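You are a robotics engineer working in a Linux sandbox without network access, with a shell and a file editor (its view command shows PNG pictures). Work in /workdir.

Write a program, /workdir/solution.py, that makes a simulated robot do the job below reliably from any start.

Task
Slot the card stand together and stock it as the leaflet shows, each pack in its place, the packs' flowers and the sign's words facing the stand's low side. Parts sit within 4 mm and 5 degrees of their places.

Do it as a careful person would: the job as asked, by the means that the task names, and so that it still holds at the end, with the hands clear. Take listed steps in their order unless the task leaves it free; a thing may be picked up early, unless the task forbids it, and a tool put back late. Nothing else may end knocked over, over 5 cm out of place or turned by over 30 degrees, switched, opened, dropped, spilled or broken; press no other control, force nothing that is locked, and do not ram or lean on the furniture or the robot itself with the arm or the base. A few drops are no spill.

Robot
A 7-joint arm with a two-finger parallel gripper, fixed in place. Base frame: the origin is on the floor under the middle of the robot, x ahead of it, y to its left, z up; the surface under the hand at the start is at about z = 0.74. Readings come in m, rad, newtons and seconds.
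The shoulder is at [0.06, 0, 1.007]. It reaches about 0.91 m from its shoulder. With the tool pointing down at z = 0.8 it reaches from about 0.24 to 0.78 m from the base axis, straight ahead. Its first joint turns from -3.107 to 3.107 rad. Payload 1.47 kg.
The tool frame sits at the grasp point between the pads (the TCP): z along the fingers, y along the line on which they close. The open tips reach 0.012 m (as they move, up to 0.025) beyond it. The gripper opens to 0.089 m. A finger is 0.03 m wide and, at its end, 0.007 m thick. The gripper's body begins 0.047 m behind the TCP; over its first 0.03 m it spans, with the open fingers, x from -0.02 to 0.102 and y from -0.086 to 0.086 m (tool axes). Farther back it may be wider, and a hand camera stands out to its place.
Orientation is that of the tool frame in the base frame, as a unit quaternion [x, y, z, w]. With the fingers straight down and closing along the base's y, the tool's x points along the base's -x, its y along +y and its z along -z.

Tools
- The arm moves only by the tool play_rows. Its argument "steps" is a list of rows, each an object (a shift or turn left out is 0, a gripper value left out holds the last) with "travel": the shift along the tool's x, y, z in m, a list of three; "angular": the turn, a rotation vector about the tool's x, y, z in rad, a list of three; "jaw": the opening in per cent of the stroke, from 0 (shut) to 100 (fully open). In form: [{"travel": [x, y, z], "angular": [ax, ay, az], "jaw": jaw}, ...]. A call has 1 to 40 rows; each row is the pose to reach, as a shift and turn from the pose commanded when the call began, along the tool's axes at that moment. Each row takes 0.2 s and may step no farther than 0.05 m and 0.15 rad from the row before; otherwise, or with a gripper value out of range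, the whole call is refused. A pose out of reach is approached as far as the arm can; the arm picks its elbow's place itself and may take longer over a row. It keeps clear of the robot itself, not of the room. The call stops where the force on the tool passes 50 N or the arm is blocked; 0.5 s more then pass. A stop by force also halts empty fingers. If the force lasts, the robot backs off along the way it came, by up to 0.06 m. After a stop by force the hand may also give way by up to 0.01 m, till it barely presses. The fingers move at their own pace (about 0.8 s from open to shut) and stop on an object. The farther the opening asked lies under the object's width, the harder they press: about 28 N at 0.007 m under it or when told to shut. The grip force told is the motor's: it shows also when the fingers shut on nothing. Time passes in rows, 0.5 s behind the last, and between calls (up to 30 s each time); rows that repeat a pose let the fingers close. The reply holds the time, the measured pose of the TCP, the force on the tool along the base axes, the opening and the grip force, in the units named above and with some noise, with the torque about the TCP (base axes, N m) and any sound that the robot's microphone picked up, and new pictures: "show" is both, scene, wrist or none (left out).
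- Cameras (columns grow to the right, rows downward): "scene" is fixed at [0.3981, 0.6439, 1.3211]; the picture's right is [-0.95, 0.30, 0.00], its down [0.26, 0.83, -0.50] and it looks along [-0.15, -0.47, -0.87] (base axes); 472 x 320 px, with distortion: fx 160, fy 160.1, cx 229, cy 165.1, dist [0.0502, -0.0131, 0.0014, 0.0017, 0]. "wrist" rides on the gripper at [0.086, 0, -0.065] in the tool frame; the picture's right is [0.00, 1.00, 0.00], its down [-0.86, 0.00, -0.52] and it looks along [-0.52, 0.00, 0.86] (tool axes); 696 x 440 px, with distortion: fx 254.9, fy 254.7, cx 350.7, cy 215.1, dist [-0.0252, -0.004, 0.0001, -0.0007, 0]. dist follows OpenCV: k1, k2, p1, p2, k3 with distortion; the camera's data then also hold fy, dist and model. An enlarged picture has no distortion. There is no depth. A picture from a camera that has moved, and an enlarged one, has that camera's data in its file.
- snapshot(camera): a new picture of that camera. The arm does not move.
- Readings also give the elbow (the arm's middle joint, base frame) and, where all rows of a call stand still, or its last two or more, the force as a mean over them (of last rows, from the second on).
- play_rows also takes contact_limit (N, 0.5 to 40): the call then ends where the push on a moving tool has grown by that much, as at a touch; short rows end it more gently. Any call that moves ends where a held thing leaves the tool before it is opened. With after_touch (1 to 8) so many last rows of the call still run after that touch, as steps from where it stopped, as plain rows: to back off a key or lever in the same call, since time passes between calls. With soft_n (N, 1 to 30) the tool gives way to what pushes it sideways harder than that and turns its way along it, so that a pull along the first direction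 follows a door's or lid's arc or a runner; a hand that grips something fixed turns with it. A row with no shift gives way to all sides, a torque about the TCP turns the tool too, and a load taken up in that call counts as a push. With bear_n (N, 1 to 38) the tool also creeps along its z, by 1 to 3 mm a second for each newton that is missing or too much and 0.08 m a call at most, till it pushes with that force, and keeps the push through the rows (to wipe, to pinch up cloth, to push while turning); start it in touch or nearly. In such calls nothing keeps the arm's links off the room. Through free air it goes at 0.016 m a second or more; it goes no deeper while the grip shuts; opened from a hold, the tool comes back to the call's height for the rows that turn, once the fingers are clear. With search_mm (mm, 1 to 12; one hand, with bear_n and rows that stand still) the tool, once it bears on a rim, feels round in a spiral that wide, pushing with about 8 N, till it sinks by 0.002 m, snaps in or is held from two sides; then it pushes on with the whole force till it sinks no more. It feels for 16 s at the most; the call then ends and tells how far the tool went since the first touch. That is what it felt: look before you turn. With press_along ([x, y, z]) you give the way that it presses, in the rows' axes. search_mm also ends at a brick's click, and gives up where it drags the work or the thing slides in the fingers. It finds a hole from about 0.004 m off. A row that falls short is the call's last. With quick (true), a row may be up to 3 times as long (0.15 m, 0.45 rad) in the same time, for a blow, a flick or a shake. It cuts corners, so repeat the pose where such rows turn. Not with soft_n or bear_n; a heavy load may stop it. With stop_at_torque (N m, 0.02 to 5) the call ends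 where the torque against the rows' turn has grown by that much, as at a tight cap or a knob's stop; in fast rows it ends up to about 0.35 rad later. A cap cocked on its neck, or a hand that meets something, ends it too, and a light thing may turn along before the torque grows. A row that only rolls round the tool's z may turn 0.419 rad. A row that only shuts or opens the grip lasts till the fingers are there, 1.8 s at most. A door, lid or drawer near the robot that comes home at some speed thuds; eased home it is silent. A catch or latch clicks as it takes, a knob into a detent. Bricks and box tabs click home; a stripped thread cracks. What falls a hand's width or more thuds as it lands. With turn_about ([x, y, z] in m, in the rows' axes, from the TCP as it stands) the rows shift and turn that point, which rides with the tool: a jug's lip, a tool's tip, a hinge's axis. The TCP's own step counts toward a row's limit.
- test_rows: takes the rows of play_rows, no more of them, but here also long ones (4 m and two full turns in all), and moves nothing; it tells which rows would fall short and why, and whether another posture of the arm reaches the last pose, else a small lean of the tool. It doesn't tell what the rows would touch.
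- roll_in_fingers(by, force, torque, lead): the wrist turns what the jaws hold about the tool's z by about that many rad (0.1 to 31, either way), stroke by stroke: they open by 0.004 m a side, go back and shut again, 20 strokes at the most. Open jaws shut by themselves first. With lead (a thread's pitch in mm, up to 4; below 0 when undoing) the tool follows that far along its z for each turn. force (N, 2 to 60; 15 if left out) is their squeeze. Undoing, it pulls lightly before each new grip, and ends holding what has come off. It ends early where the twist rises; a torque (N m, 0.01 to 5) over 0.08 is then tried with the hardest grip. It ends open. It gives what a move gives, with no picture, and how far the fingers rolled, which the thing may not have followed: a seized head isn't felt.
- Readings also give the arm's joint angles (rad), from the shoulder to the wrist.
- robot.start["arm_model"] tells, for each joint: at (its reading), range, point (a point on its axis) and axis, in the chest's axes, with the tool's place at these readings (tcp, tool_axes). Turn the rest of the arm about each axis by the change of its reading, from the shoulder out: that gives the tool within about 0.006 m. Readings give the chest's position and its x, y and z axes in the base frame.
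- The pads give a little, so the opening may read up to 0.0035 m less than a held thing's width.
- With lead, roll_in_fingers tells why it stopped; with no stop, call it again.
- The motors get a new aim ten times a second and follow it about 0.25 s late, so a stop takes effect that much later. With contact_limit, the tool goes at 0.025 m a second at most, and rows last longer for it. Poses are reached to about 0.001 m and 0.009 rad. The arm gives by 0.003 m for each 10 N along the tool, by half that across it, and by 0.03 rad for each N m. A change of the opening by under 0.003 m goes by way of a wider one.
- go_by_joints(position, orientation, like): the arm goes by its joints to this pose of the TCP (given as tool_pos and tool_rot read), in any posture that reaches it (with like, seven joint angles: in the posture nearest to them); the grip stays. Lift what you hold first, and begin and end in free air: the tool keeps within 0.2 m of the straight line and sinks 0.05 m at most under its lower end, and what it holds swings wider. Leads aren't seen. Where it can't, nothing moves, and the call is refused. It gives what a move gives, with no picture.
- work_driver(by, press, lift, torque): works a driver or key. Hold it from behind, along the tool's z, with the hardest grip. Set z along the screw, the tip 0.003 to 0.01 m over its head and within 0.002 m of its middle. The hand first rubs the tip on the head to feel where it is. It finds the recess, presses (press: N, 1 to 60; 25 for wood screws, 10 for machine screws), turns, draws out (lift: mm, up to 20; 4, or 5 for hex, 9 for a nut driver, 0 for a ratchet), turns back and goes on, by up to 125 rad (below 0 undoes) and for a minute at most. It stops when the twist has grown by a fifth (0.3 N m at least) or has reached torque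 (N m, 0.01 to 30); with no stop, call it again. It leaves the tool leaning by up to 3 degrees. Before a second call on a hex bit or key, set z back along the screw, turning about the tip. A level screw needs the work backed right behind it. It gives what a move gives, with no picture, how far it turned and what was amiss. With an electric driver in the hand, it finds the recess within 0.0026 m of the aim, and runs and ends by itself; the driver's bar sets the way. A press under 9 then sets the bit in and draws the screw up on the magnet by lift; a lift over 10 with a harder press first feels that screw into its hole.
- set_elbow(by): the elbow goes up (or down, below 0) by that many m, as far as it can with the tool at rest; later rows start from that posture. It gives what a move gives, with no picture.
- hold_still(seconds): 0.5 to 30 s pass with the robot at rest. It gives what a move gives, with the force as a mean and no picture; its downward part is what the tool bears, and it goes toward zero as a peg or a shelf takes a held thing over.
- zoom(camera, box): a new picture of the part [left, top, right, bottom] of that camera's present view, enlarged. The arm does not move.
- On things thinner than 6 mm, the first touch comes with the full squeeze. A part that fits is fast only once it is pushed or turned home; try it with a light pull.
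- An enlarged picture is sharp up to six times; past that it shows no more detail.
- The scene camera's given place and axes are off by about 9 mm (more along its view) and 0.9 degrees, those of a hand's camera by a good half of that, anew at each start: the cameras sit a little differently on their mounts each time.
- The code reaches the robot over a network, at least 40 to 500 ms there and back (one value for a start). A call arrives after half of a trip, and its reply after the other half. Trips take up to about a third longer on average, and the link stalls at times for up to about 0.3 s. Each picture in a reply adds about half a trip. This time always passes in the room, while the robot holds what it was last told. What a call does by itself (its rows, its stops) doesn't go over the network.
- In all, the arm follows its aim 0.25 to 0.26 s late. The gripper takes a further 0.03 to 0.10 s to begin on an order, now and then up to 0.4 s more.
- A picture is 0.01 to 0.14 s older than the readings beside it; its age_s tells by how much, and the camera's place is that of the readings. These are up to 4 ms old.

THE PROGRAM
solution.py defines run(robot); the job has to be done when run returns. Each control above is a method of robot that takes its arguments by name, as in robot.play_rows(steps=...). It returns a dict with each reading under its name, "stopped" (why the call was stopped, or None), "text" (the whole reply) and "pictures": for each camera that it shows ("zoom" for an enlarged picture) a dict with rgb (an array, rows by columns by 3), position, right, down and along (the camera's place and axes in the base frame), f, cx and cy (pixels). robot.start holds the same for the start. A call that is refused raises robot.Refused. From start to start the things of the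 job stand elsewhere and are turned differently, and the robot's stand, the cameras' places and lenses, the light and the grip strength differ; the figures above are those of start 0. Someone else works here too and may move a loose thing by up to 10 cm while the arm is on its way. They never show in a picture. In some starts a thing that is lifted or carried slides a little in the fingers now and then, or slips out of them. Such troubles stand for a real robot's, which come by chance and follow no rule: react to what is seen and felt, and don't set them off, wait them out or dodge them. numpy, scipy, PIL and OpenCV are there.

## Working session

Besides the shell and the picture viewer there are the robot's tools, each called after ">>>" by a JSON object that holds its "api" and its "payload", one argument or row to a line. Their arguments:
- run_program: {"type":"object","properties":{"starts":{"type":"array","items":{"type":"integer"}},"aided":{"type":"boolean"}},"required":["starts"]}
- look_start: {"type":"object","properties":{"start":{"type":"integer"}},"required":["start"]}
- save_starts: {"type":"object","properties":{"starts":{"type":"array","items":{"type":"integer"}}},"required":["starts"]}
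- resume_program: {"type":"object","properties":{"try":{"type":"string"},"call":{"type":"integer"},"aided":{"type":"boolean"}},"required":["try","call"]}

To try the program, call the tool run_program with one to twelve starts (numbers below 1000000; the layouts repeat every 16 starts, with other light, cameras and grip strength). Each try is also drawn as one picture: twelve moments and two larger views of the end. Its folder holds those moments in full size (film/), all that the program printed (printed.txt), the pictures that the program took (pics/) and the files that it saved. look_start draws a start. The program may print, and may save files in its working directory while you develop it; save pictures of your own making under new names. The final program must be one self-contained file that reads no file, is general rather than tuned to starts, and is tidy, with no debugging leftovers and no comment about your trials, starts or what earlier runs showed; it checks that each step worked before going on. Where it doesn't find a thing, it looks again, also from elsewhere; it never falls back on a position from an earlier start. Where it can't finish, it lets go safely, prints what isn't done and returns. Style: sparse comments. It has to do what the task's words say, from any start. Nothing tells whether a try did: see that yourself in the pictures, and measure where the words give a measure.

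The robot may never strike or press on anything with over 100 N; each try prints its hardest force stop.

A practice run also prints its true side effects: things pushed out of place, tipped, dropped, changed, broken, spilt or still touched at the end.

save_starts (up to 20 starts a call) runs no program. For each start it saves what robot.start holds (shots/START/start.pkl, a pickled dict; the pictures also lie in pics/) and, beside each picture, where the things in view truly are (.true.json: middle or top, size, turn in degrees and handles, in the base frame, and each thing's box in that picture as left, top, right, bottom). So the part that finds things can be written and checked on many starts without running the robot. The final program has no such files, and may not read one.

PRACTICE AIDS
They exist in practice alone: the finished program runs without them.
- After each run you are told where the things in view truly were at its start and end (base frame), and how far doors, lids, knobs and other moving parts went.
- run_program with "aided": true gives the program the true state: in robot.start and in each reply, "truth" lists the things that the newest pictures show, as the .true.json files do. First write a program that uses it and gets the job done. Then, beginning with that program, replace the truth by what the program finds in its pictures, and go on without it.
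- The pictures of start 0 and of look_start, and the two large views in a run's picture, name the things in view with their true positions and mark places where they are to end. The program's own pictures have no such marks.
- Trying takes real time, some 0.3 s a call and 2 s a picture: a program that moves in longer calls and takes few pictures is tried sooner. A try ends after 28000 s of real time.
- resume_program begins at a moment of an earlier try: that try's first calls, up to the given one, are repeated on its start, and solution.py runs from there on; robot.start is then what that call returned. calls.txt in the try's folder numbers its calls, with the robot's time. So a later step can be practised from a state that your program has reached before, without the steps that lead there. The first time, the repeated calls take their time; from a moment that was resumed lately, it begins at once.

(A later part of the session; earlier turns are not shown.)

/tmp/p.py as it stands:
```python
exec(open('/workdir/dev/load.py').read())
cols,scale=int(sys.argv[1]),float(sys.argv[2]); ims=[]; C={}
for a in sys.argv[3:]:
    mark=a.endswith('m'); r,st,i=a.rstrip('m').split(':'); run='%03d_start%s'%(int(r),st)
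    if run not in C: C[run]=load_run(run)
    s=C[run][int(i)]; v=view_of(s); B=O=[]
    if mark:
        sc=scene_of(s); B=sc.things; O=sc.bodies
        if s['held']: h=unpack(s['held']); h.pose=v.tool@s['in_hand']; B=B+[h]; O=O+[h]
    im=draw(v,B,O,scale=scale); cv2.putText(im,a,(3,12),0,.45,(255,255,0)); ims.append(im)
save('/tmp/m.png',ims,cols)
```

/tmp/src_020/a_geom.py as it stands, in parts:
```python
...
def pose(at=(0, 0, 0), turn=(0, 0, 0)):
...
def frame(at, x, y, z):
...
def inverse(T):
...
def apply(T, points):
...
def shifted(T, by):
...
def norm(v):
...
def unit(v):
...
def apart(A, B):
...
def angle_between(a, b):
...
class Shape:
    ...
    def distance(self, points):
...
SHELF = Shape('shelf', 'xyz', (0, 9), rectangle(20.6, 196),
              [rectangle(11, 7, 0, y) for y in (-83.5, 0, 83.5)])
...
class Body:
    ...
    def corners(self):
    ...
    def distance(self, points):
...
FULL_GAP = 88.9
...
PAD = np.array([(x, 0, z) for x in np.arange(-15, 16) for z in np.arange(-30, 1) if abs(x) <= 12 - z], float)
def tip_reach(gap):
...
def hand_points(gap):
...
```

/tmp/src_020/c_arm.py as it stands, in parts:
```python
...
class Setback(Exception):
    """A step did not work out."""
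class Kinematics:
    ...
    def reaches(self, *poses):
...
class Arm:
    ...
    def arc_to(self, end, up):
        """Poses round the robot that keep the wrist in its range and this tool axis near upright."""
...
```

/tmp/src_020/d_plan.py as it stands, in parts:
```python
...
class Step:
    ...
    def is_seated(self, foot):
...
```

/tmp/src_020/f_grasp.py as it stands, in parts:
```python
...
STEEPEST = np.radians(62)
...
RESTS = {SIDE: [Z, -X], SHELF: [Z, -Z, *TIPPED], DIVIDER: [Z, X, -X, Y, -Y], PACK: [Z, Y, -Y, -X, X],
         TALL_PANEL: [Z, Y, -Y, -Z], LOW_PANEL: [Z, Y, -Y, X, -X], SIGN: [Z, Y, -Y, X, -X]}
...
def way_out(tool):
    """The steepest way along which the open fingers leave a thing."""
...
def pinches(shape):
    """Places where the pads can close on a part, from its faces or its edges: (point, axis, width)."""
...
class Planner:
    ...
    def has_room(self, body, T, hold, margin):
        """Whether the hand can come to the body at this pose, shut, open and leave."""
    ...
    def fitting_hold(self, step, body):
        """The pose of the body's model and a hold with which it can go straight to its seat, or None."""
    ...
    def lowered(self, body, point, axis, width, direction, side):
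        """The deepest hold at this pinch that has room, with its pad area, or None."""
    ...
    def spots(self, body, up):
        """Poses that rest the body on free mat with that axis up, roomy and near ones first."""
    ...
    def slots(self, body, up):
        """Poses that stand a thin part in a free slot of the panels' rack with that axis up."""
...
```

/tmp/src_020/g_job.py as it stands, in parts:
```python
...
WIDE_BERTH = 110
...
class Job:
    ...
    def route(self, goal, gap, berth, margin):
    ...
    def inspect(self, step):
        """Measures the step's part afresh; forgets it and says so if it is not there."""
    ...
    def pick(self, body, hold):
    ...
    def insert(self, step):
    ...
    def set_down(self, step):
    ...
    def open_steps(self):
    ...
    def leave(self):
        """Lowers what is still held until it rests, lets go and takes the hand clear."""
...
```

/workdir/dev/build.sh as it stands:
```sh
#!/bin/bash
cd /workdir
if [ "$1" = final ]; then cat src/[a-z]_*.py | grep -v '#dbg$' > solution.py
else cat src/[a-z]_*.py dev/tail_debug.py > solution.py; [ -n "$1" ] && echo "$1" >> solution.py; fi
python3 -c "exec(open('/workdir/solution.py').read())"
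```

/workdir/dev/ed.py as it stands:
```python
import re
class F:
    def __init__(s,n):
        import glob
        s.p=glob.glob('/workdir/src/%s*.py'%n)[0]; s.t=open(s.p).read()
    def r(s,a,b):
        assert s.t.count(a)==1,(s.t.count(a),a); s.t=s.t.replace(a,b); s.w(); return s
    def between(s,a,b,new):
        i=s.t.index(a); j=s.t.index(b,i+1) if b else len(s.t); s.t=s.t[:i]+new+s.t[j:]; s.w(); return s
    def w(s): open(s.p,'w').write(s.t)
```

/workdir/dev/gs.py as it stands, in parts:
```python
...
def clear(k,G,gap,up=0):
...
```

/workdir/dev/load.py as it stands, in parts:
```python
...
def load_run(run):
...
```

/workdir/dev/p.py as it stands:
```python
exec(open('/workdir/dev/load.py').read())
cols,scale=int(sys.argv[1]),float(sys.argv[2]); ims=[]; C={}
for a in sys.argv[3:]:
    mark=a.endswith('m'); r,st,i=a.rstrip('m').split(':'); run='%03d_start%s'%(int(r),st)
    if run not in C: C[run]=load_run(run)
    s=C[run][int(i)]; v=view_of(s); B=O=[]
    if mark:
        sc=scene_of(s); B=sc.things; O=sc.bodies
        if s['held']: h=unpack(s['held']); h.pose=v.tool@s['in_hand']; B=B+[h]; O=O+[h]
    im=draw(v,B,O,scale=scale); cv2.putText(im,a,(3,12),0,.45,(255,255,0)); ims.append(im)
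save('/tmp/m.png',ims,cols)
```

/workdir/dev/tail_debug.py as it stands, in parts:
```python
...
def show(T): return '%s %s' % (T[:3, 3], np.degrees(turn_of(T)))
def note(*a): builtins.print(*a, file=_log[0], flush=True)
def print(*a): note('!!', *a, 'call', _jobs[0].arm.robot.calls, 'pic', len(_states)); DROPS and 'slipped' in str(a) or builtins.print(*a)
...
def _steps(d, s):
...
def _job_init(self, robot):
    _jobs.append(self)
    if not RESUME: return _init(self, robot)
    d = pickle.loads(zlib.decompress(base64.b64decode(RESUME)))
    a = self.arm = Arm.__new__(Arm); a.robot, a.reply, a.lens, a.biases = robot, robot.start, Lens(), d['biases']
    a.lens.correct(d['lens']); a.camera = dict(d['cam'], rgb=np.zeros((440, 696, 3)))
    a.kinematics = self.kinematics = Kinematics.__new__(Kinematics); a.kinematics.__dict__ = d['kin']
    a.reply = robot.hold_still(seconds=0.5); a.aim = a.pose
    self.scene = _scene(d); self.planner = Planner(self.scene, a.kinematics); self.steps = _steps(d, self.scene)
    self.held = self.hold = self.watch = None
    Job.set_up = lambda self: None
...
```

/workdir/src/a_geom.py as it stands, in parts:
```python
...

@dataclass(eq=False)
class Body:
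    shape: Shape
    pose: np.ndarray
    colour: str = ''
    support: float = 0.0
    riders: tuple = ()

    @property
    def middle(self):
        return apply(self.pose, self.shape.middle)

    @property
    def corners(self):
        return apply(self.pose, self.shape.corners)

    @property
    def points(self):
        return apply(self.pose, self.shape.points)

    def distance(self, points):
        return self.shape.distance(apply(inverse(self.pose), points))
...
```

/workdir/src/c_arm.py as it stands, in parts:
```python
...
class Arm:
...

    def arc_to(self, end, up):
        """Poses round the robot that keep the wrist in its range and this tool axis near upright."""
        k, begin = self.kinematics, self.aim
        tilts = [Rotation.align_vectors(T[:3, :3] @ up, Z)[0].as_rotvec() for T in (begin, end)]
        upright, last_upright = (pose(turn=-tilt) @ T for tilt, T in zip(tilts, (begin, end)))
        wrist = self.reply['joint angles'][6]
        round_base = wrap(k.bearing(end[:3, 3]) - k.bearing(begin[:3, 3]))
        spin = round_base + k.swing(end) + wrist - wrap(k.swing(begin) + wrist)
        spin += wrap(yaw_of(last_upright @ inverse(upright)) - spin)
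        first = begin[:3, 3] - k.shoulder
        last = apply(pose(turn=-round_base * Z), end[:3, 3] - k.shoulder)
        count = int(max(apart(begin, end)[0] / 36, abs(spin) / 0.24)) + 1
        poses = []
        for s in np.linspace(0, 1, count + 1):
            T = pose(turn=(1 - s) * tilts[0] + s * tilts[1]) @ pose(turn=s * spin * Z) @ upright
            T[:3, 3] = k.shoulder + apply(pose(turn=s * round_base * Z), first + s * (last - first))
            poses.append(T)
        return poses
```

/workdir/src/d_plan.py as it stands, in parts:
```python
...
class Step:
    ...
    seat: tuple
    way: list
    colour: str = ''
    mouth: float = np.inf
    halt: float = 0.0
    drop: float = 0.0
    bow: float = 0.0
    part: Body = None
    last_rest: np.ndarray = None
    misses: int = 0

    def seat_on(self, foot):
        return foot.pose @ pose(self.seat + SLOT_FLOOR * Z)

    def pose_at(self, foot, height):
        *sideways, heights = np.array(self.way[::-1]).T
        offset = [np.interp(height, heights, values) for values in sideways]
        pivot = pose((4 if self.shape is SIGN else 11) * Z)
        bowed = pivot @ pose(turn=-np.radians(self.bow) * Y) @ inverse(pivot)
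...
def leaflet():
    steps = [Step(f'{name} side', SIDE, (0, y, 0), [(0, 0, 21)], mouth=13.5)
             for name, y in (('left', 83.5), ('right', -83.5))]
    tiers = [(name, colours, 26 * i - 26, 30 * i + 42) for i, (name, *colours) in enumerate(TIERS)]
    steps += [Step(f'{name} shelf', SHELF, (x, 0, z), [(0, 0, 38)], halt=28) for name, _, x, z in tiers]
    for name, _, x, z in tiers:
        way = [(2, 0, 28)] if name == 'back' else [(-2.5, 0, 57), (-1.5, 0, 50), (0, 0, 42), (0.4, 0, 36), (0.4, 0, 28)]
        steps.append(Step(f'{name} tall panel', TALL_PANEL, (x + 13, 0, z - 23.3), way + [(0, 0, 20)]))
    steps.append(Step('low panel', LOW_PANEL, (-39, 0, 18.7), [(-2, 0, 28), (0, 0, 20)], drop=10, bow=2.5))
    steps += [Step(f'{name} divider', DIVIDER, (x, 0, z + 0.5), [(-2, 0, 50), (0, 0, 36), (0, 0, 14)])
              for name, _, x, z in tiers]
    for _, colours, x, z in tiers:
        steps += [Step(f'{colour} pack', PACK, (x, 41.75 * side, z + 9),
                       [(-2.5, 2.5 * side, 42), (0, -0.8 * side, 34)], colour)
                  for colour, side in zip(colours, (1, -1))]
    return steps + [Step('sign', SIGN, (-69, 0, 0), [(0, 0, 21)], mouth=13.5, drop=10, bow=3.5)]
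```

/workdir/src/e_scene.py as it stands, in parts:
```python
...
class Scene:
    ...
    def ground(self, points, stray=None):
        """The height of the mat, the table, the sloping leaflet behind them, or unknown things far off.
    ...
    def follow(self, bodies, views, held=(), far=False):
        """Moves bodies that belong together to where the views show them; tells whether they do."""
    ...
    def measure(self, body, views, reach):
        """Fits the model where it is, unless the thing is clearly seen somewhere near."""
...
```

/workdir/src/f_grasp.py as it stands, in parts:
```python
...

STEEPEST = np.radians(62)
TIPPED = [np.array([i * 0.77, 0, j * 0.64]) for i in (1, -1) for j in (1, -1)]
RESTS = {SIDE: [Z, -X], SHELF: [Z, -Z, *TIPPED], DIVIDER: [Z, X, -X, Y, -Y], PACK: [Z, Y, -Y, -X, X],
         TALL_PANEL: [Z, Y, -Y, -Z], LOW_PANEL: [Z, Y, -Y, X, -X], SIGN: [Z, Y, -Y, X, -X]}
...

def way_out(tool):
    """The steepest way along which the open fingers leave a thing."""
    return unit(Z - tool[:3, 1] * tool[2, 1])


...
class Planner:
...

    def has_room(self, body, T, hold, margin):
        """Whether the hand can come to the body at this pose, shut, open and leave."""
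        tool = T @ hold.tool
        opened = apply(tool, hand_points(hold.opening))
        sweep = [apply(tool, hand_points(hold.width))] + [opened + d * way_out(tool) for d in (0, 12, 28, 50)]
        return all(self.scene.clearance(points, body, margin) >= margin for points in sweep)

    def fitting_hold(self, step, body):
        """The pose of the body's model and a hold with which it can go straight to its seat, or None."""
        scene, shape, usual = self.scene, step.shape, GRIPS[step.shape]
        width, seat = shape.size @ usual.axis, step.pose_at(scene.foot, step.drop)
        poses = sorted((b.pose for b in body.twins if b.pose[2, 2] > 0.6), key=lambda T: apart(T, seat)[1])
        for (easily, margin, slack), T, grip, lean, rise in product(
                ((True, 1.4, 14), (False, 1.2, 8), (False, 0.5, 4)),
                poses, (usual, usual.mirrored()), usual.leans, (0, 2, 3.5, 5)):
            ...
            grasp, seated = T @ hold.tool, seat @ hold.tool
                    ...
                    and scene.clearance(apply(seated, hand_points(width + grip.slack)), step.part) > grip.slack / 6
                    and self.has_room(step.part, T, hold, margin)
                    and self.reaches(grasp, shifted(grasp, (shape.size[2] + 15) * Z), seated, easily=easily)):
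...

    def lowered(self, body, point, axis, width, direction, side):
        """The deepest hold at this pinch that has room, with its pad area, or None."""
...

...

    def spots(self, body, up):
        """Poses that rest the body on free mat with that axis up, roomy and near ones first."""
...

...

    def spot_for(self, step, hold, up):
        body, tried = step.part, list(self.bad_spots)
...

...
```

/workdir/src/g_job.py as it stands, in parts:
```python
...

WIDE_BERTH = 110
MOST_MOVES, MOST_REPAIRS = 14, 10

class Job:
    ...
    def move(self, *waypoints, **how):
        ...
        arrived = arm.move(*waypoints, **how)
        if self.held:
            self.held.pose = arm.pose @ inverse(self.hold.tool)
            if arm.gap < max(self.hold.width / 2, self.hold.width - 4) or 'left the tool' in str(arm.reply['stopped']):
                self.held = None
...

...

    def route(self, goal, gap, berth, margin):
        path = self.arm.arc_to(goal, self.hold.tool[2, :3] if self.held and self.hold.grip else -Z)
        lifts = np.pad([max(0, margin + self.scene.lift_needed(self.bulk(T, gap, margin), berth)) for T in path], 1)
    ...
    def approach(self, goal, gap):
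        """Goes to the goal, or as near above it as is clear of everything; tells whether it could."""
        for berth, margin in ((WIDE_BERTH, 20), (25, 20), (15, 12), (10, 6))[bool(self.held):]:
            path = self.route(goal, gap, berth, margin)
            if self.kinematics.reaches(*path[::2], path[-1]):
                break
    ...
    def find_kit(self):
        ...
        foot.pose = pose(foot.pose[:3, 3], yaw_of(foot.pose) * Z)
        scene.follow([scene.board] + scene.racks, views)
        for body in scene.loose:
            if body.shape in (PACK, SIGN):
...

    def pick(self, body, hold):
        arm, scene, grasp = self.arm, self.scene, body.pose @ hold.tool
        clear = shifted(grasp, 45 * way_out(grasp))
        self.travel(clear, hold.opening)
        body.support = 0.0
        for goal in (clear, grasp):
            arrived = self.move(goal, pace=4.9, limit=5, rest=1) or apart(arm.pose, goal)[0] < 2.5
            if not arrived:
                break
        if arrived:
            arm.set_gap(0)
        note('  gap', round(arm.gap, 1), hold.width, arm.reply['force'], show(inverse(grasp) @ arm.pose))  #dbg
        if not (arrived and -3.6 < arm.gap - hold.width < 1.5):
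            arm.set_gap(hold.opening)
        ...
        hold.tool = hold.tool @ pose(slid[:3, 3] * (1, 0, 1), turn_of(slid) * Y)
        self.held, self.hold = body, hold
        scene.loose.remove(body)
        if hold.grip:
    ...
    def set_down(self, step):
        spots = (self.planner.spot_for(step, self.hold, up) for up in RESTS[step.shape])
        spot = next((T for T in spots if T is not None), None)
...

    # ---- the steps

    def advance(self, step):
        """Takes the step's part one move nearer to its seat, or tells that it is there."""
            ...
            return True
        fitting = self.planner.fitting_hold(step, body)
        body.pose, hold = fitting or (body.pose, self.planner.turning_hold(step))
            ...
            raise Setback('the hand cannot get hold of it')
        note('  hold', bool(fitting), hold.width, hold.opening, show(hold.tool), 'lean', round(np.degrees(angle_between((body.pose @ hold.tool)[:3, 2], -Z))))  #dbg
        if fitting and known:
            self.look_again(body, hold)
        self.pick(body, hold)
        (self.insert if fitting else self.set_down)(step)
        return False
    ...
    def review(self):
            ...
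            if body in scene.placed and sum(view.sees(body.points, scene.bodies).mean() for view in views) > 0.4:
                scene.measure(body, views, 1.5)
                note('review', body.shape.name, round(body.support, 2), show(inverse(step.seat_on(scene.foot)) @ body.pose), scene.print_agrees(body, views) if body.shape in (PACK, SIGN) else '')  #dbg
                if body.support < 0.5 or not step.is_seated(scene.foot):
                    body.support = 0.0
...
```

View /tmp/m.png

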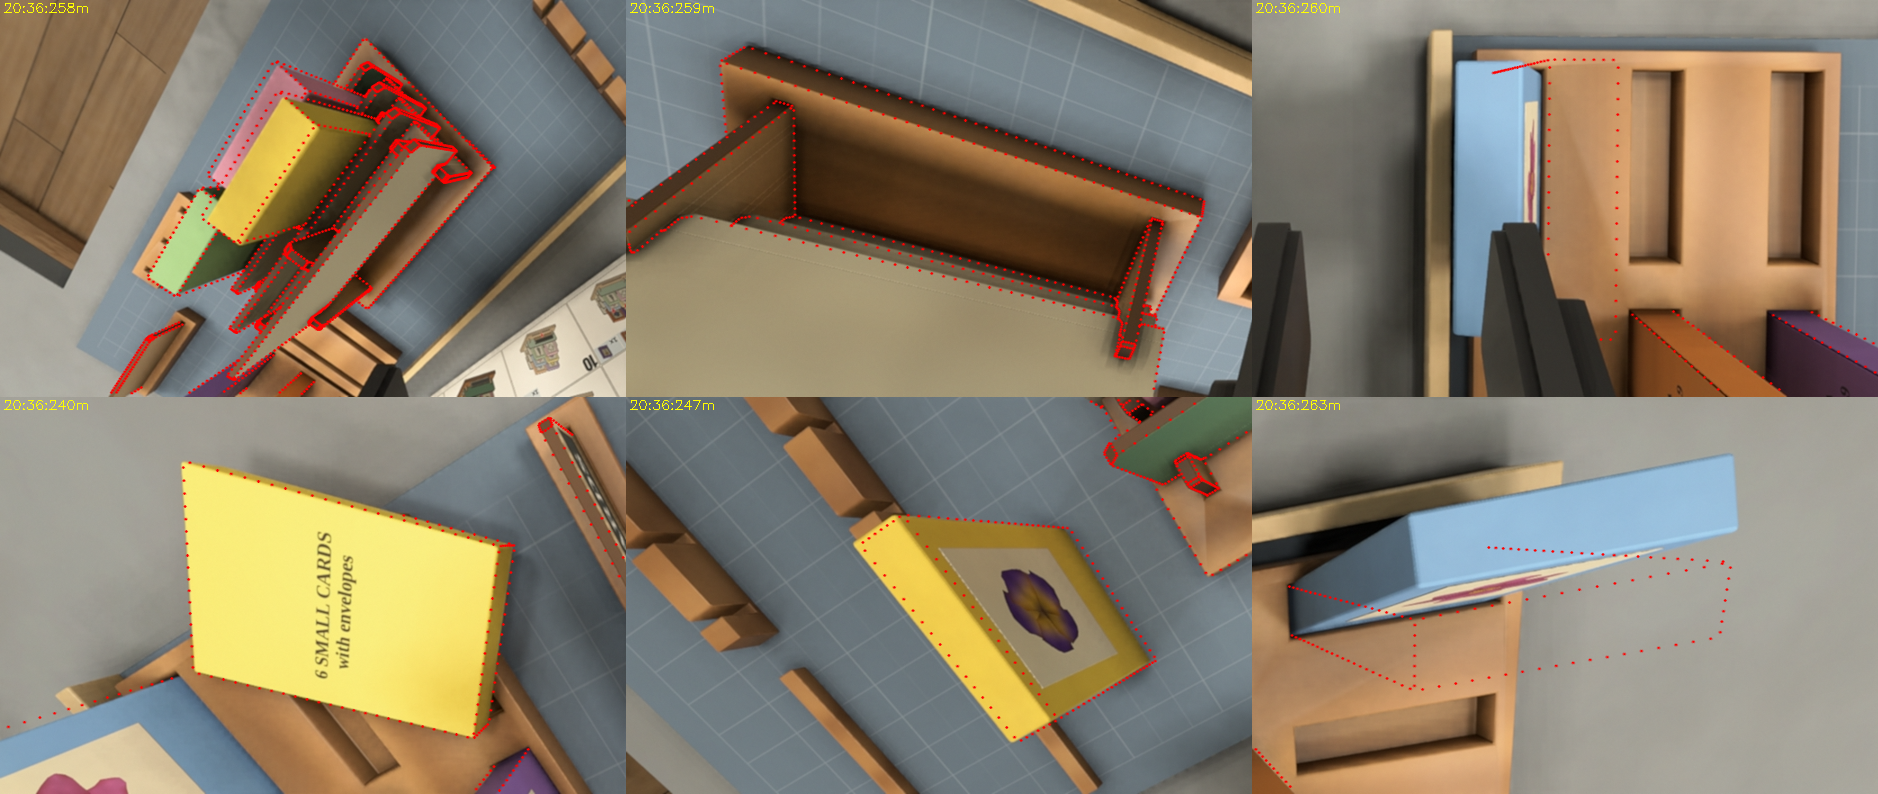

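```bash
cd /workdir && python3 - <<'E'
import sys; sys.path.insert(0,'dev')
from ed import F
f=F('f')
f.between('@dataclass(eq=False)\nclass Hold','def way_out','''@dataclass(eq=False)
class Hold:
    """The tool's pose in a part's axes, the width between the pads, and how wide they come and go.

    Fingers that come at an edge askew, from the pose `entry`, turn the part as they lift it.
    """
    tool: np.ndarray
    width: float
    opening: float
    grip: Grip = None
    entry: np.ndarray = None

    def on(self, body):
        return body.pose @ (self.tool if self.entry is None else self.entry)


def crowds(body, other):
    return norm(body.points - other.middle).min() < other.shape.radius + 45


''')
f.r("STEEPEST = np.radians(62)\n","STEEPEST = np.radians(62)\nSKEWS = np.radians((0, 15, -15, 30, -30, 40, -40))\n")
f.r('''    def has_room(self, body, T, hold, margin):
        """Whether the hand can come to the body at this pose, shut, open and leave."""
        tool = T @ hold.tool
''','''    def has_room(self, body, tool, hold, margin):
        """Whether the hand can come to this pose, shut on the body, open and leave."""
''')
f.r('''    def fitting_hold(self, step, body):
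        """The pose of the body's model and a hold with which it can go straight to its seat, or None."""
''','''    def fitting_hold(self, step):
        """The pose of the part's model and a hold with which it can go straight to its seat, or None."""
''')
f.r("for b in body.twins if b.pose[2, 2] > 0.6)","for b in step.part.twins if b.pose[2, 2] > 0.6)")
f.r("self.has_room(step.part, T, hold, margin)","self.has_room(step.part, grasp, hold, margin)")
f.between('    def lowered','    def spots','''    def lowered(self, body, point, axis, width, direction, skew):
        """The deepest hold at this pinch that has room, with its pad area, or None."""
        square = frame(point, np.cross(axis, direction), axis, direction)
        askew = square @ pose(turn=skew * X)
        tool = body.pose @ askew
        up, pad = way_out(tool), (PAD + tip_reach(width) * Z) @ tool[:3, :3].T
        leading = pad[pad @ up < (pad @ up).min() + 2].mean(0)
        tool = shifted(tool, -leading + ((leading - pad) @ up).max() * up)
        hand = apply(tool, hand_points(width))
        lowest = hand[:, 2].min() - self.scene.ground(hand, body)[hand[:, 2].argmin()] - 1.3
        for sink, slack in product(np.unique(np.minimum((14, 8, 4, 1), lowest / up[2]))[::-1], (12, 6)):
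            entry = inverse(body.pose) @ shifted(tool, -sink * up)
            hold = Hold(square @ inverse(askew) @ entry, width, min(width + slack + round(18 * abs(skew)), FULL_GAP),
                        entry=entry if skew else None)
            pads = [apply(hold.tool, PAD + (0, y * (width / 2 - 0.6), tip_reach(width))) for y in (1, -1)]
            area = (np.maximum(*map(body.shape.distance, pads)) < 0).sum()
            if (area >= (120 if skew else 14) and body.shape.distance(apply(entry, hand_points(hold.opening))).min() > 2
                    and self.has_room(body, hold.on(body), hold, 1.2)):
                return hold, area
        return None

    def can_lift(self, body, hold, easily=False):
        grasp = hold.on(body)
        return self.reaches(grasp, shifted(grasp, (body.corners[:, 2].max() + 90 - grasp[2, 3]) * Z), easily=easily)

    def holds_for(self, body, up, tries=500):
        """Holds on a stray part with which it can be set down with that axis up, with their costs."""
        options, shape, now_up = [], body.shape, body.pose[2, :3]
        for (point, axis, width), angle in product(pinches(shape), np.radians(np.arange(0, 360, 15))):
            first = unit(np.cross(axis, np.roll(axis, 1)))
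            direction = first * np.cos(angle) + np.cross(axis, first) * np.sin(angle)
            at_thin_edge = width == np.ptp(shape.span) <= 6 and shape.distance(point - 7 * direction) > 0
            for skew in SKEWS if at_thin_edge else SKEWS[:1]:
                leans = (angle_between(direction * np.cos(skew) - axis * np.sin(skew), -now_up),
                         angle_between(direction, -unit(up)))
                if max(leans) < STEEPEST:
                    cost = norm(point - shape.centroid) / 60 + np.square(leans).sum() + 2 * abs(skew)
                    options += [(cost, point, side * axis, width, direction, side * skew) for side in (1, -1)]
        for cost, *pinch in sorted(options, key=lambda option: option[0])[:tries]:
            found = self.lowered(body, *pinch)
            if found and self.can_lift(body, found[0]):
                yield cost - 0.5 * np.log(min(found[1], 300)) - 0.5 * self.can_lift(body, found[0], True), found[0]

''')
f.between('    def spot_for',None,'''    def leads_on(self, step, T, handier):
        """Whether the part could go from this pose to its seat or to one of the handier rests."""
        body, before = step.part, step.part.pose
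        body.pose = T
        found = self.fitting_hold(step) or any(any(self.holds_for(body, up, 40)) for up in handier)
        body.pose = before
        return bool(found)

    def spot_for(self, step, hold, rank):
        """A pose in which the part, so held, can be set down in its rest of that rank, or None."""
        body, tried, (*handier, up) = step.part, list(self.bad_spots), RESTS[step.shape][:rank + 1]
        if angle_between(hold.tool[:3, 2], -unit(up)) > STEEPEST:
            return None
        for T in self.slots(body, up) + self.spots(body, up):
            if (len(tried) < 60 and all(np.dot(apart(T, other), (1, 100)) > 35 for other in tried)
                    and not (step.makes_way_for and crowds(replace(body, pose=T), step.makes_way_for))):
                tried.append(T)
                if (self.has_room(body, shifted(T, 3 * Z) @ hold.tool, hold, 3 if body.shape is not SHELF else 0.5)
                        and self.reaches(T @ hold.tool, shifted(T, 80 * Z) @ hold.tool, easily=True)
                        and self.leads_on(step, T, handier)):
                    return T
        return None

    def turning_hold(self, step):
        """A hold with which a stray part can be set down so that it is handier, or None."""
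        for rank, up in enumerate(RESTS[step.shape]):
            ranked = sorted(islice(self.holds_for(step.part, up), 30), key=lambda entry: entry[0])
            first = step.misses % max(len(ranked), 1)
            for _, hold in (ranked[first:] + ranked[:first])[:6]:
                if self.spot_for(step, hold, rank) is not None:
                    return hold
        return None
''')
d=F('d')
d.r("    last_rest: np.ndarray = None\n","    last_rest: np.ndarray = None\n    makes_way_for: Body = None\n")
c=F('c')
c.r('def arc_to(self, end, up):','def arc_to(self, end, up, pull):')
c.r('''            T[:3, 3] = k.shoulder + apply(pose(turn=s * round_base * Z), first + s * (last - first))
''','''            drawn_in = 1 - pull * np.sin(np.pi * s) * (X + Y)
            T[:3, 3] = k.shoulder + apply(pose(turn=s * round_base * Z), first + s * (last - first)) * drawn_in
''')
g=F('g')
g.r("self.held = self.hold = self.watch = None","self.held = self.hold = self.held_for = self.watch = None")
g.r('''    def route(self, goal, gap, berth, margin):
        path = self.arm.arc_to(goal, self.hold.tool[2, :3] if self.held and self.hold.grip else -Z)''','''    def route(self, goal, gap, pull, berth, margin):
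        path = self.arm.arc_to(goal, self.hold.tool[2, :3] if self.held and self.hold.grip else -Z, pull)''')
g.r('''        for berth, margin in ((WIDE_BERTH, 20), (25, 20), (15, 12), (10, 6))[bool(self.held):]:
            path = self.route(goal, gap, berth, margin)
''','''        for pull, berth in product((0, 0.08, 0.16), BERTHS[bool(self.held):]):
            path = self.route(goal, gap, pull, *berth)
''')
g.r("WIDE_BERTH = 110\n","BERTHS = ((110, 20), (25, 20), (15, 12), (10, 6))  # beside and above what is passed\n")
g.r("            scene.follow([scene.board] + scene.racks, views)\n            scene.follow(scene.stand, views)","            scene.follow([scene.board] + scene.racks + scene.loose, views)\n            scene.follow(scene.stand, views)")
g.r('''    def pick(self, body, hold):
        arm, scene, grasp = self.arm, self.scene, body.pose @ hold.tool
''','''    def pick(self, step, hold):
        arm, scene, body, grasp = self.arm, self.scene, step.part, hold.on(step.part)
''')
g.r("        if not (arrived and -3.6 < arm.gap - hold.width < 1.5):","        widest = hold.width + 2.5 if hold.entry is None else hold.opening - 2\n        if not (arrived and hold.width - 3.6 < arm.gap < widest):")
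g.r("        self.held, self.hold = body, hold\n","        self.held, self.hold, self.held_for = body, hold, step\n")
g.r("spots = (self.planner.spot_for(step, self.hold, up) for up in RESTS[step.shape])","spots = (self.planner.spot_for(step, self.hold, rank) for rank in range(len(RESTS[step.shape])))")
g.r('''    # ---- the steps

''','''    def make_room(self, stray):
        """Sets a loose part aside that stands close to the stray one; tells whether there was one."""
        near = [body for body in self.scene.loose if body is not stray and crowds(body, stray)]
        for body in sorted(near, key=lambda b: norm(b.points - stray.middle).min()):
            own = next(s for s in self.open_steps() if (s.shape, s.colour) == (body.shape, body.colour))
            errand = replace(own, part=body, makes_way_for=stray, misses=0)
            hold = self.inspect(errand) and self.planner.turning_hold(errand)
            if hold:
                note('  aside', body.shape.name, hold.width)  #dbg
                self.pick(errand, hold)
                self.set_down(errand)
                return True
        return False

    # ---- the steps

''')
g.r("fitting = self.planner.fitting_hold(step, body)","fitting = self.planner.fitting_hold(step)")
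g.r('''            body.support = 0.0
            raise Setback('the hand cannot get hold of it')
''','''            body.support = 0.0
            if self.make_room(body):
                return False
            step.misses += 2
            raise Setback('the hand cannot get hold of it')
        hold.entry is None or note('  scoop', show(inverse(hold.tool) @ hold.entry))  #dbg
''')
g.r("angle_between((body.pose @ hold.tool)[:3, 2], -Z)","angle_between(hold.on(body)[:3, 2], -Z)")
g.r("        self.pick(body, hold)\n        (self.insert","        self.pick(step, hold)\n        (self.insert")
g.r('''        if self.held:
            self.set_down(step)
''','''        if self.held:
            self.set_down(self.held_for)
''')
g.r('''                scene.measure(body, views, 1.5)
''','''                seated = body.corners
                scene.measure(body, views, 1.5)
''')
g.r("                if body.support < 0.5 or not step.is_seated(scene.foot):","                if body.support < 0.5 or not (step.is_seated(scene.foot) or norm(body.corners - seated).max() < 3.5):")
E
sed -i 's/self.held = self.hold = self.watch = None/self.held = self.hold = self.held_for = self.watch = None/' dev/tail_debug.py
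cat > /tmp/h1.py <<'E'
exec(open('/workdir/dev/load.py').read())
for run,pic,name in (('020_start35',121,'middle tall panel'),('020_start35',335,'yellow pack'),('020_start38',142,'back tall panel'),('020_start32',113,'low panel'),('020_start32',129,'low panel'),('020_start32',111,'low panel')):
    S=load_run(run); s=S[pic]; sc=scene_of(s); steps=_steps(s,sc); st=[t for t in steps if t.name==name][0]
    k=Kinematics.__new__(Kinematics); k.__dict__=s['kin']; P=Planner(sc,k)
    t=time.time(); print(run,pic,name,st.part in sc.loose,apply(inverse(sc.foot.pose),st.part.middle),st.part.pose[2,:3])
    fh=P.fitting_hold(st); h=P.turning_hold(st)
    print('  ',bool(fh),round(time.time()-t,1),'s')
    if h:
        print('  ',h.width,h.opening,show(h.tool),h.entry is not None and show(inverse(h.tool)@h.entry),'lean',np.degrees(angle_between(h.on(st.part)[:3,2],-Z)))
        for r in range(len(RESTS[st.shape])):
            T=P.spot_for(st,h,r)
            if T is not None: print('   rank',r,show(inverse(sc.foot.pose)@T)); break
    else:
        for b in sc.loose:
            if b is not st.part and crowds(b,st.part):
                own=next(t for t in steps if (t.shape,t.colour)==(b.shape,b.colour) and t.part not in sc.placed); e=replace(own,part=b,makes_way_for=st.part)
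                h=P.turning_hold(e); print('   aside',b.shape.name,b.colour,h and (h.width,show(inverse(sc.foot.pose)@P.spot_for(e,h,0))))
E
python3 /tmp/h1.py
```

```text
020_start35 121 middle tall panel True [ 50.21 279.48  41.29] [-0.85  0.    0.52]
   False 7.5 s
   aside tall panel  (4, '[100.83  28.24  -1.5 ] [0.   0.   0.02]')
   aside low panel  None
020_start35 335 yellow pack True [  71.79 -384.32   22.93] [1. 0. 0.]
   False 2.7 s
   aside pack purple (74.25, '[ -53.58 -181.99   -1.5 ] [ 0.    0.   -0.02]')
   aside pack orange (74.25, '[ -53.58 -181.99   -1.5 ] [ 0.    0.   -0.02]')
   aside pack blue (74.25, '[ -53.58 -181.99   -1.5 ] [ 0.    0.   -0.02]')
020_start38 142 back tall panel True [129.93  98.16  16.35] [-0.94 -0.    0.34]
   False 2.6 s
   aside low panel  (4, '[  4.13 279.22  -1.5 ] [ 0.    0.   89.75]')
020_start32 113 low panel True [ 13.98 329.71 101.26] [-0.  1.  0.]
   False 6.2 s
   4 21 [  0.   106.94  55.69] [ 90.73  90.73 -52.38] [0.   3.25 0.43] [15.  0.  0.] lean 33.22594220328759
   rank 0 [  3.73 279.76  -1.5 ] [-0.   -0.   89.72]
020_start32 129 low panel True [ 13.3  313.99 101.35] [ 0.   -0.99  0.11]
   False 6.4 s
   4 21 [   0.   -107.04   54.82] [-90.73 -90.73 -52.38] [-0.   -3.16  0.42] [-15.   0.  -0.] lean 27.826245889659955
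   rank 0 [124.58 279.15   1.32] [-0.   -0.   -0.25]
020_start32 111 low panel True [-17.81 246.42  16.22] [ 0.97  0.   -0.25]
   False 4.7 s
   61.25 73.25 [15.31  4.29 30.62] [ 84.92 -35.18 -35.18] False lean 46.73505457679756
   rank 1 [  6.23 279.75  98.5 ] [ 69.15 -69.49 -69.49]
```

```bash
cd /workdir && cat > /tmp/h2.py <<'E'
exec(open('/workdir/dev/load.py').read())
from collections import Counter
for run,pic,name in (('020_start35',121,'middle tall panel'),('020_start38',142,'back tall panel')):
    S=load_run(run); s=S[pic]; sc=scene_of(s); steps=_steps(s,sc); st=[t for t in steps if t.name==name][0]
    k=Kinematics.__new__(Kinematics); k.__dict__=s['kin']; P=Planner(sc,k); b=st.part
    print(run, apply(inverse(sc.foot.pose),b.corners)[[12,16,18,22]], 'robot at',apply(inverse(sc.foot.pose),k.shoulder))
    print([(o.shape.name,apply(inverse(sc.foot.pose),o.middle).round()) for o in sc.loose if crowds(o,b)])
    low=P.lowered; log=[]
    def L(*a):
        r=low(*a); log.append((round(abs(np.degrees(a[-1]))),bool(r),r and P.reaches(r[0].on(b)),r and P.can_lift(b,r[0]))); return r
    P.lowered=L
    for up in RESTS[st.shape]:
        log.clear(); H=list(P.holds_for(b,up,5000)); print(up,len(H),sorted(Counter(log).items(),key=str))
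E
python3 /tmp/h2.py; python3 dev/p.py 3 0.9 20:35:117m 20:35:118m 20:35:119m 20:38:138m 20:38:139m 20:38:140m
```

```text
020_start35 [[ 90.1  179.48  19.31]
 [ 12.54 184.48  66.92]
 [ 12.41 374.48  66.7 ]
 [ 89.96 379.48  19.08]] robot at [-514.31  -63.28  255.9 ]
[('tall panel', array([124., 280.,  47.])), ('low panel', array([ 13., 280.,  32.])), ('tall panel', array([ 50., 279.,  41.]))]
[0. 0. 1.] 0 [((0, False, None, None), 302), ((15, False, None, None), 104), ((30, False, None, None), 104), ((40, False, None, None), 104)]
[0. 1. 0.] 0 [((15, False, None, None), 8), ((30, False, None, None), 26), ((40, False, None, None), 46)]
[-0. -1. -0.] 0 [((15, False, None, None), 8), ((30, False, None, None), 18), ((30, True, False, False), 8), ((40, False, None, None), 30), ((40, True, False, False), 16)]
[-0. -0. -1.] 0 [((0, False, None, None), 4)]
020_start38 [[ 86.34 198.11   2.82]
 [172.05 193.21  33.39]
 [172.18   3.21  33.64]
 [ 86.47  -1.89   3.08]] robot at [-564.9   -60.9   255.97]
[('low panel', array([ 14., 279.,  32.])), ('tall panel', array([130.,  98.,  16.]))]
[0. 0. 1.] 0 [((0, False, None, None), 16), ((15, False, None, None), 96), ((30, False, None, None), 104), ((40, False, None, None), 104)]
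[0. 1. 0.] 0 [((15, False, None, None), 4), ((30, False, None, None), 46), ((40, False, None, None), 66)]
[-0. -1. -0.] 0 [((15, False, None, None), 4), ((30, False, None, None), 46), ((40, False, None, None), 66)]
[-0. -0. -1.] 0 [((0, False, None, None), 4), ((40, False, None, None), 4)]
```

View /tmp/m.png

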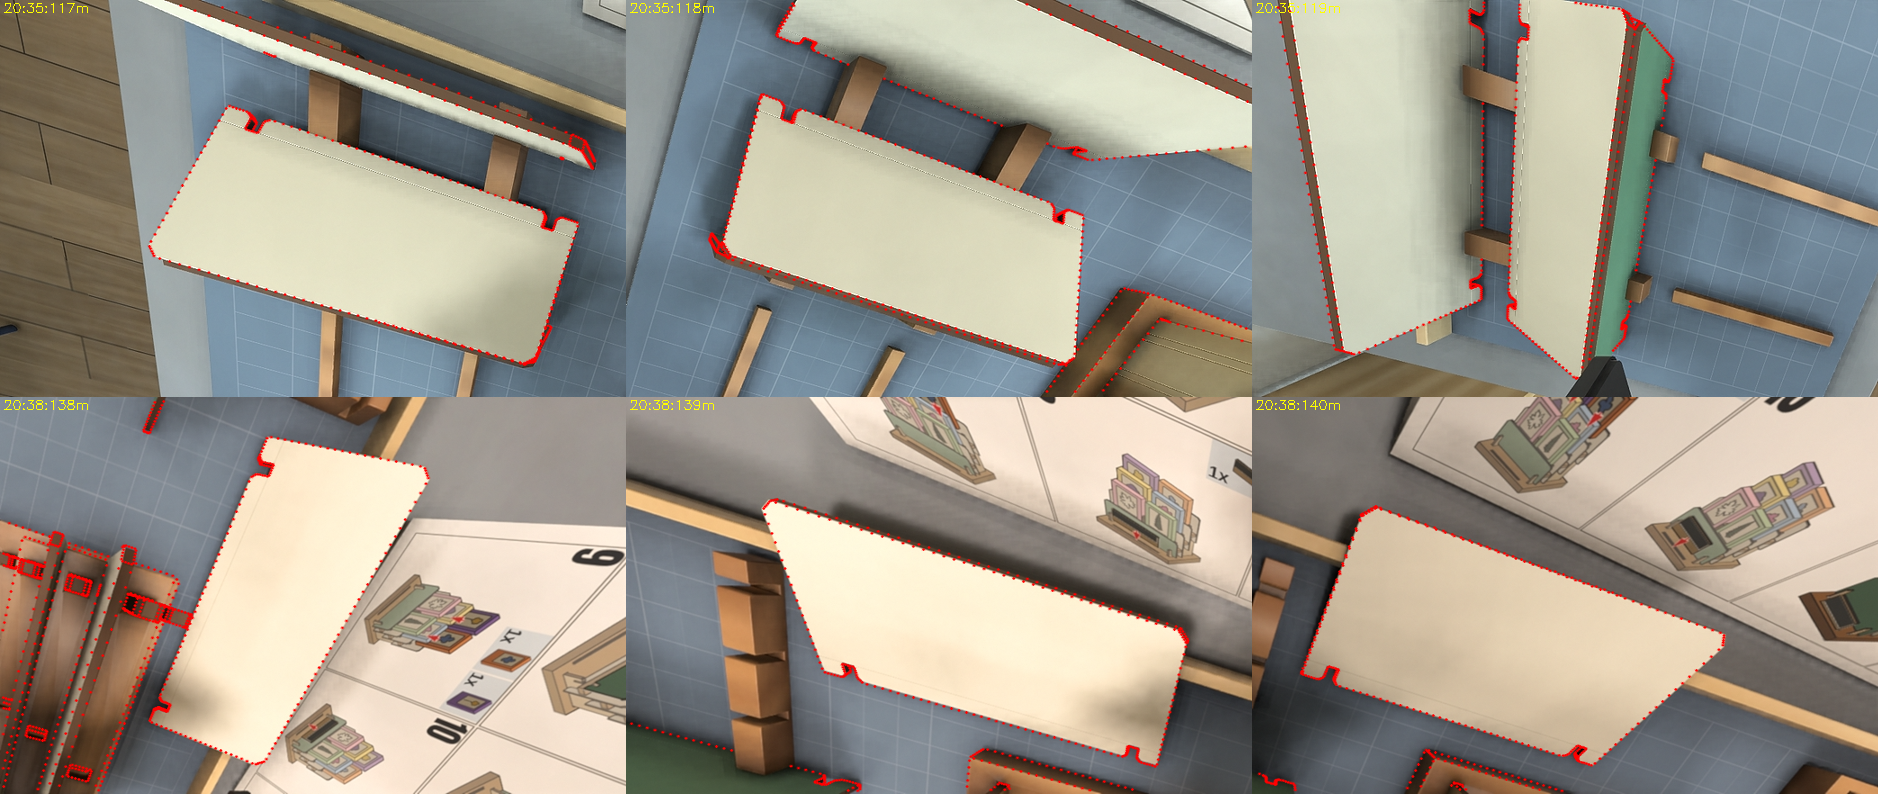

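```bash
cd /workdir && sed -i 's/fitting_hold(\([a-z]*\), *[a-z.]*)/fitting_hold(\1)/' dev/plan_test.py && dev/build.sh && echo ok
```

```text
ok
```

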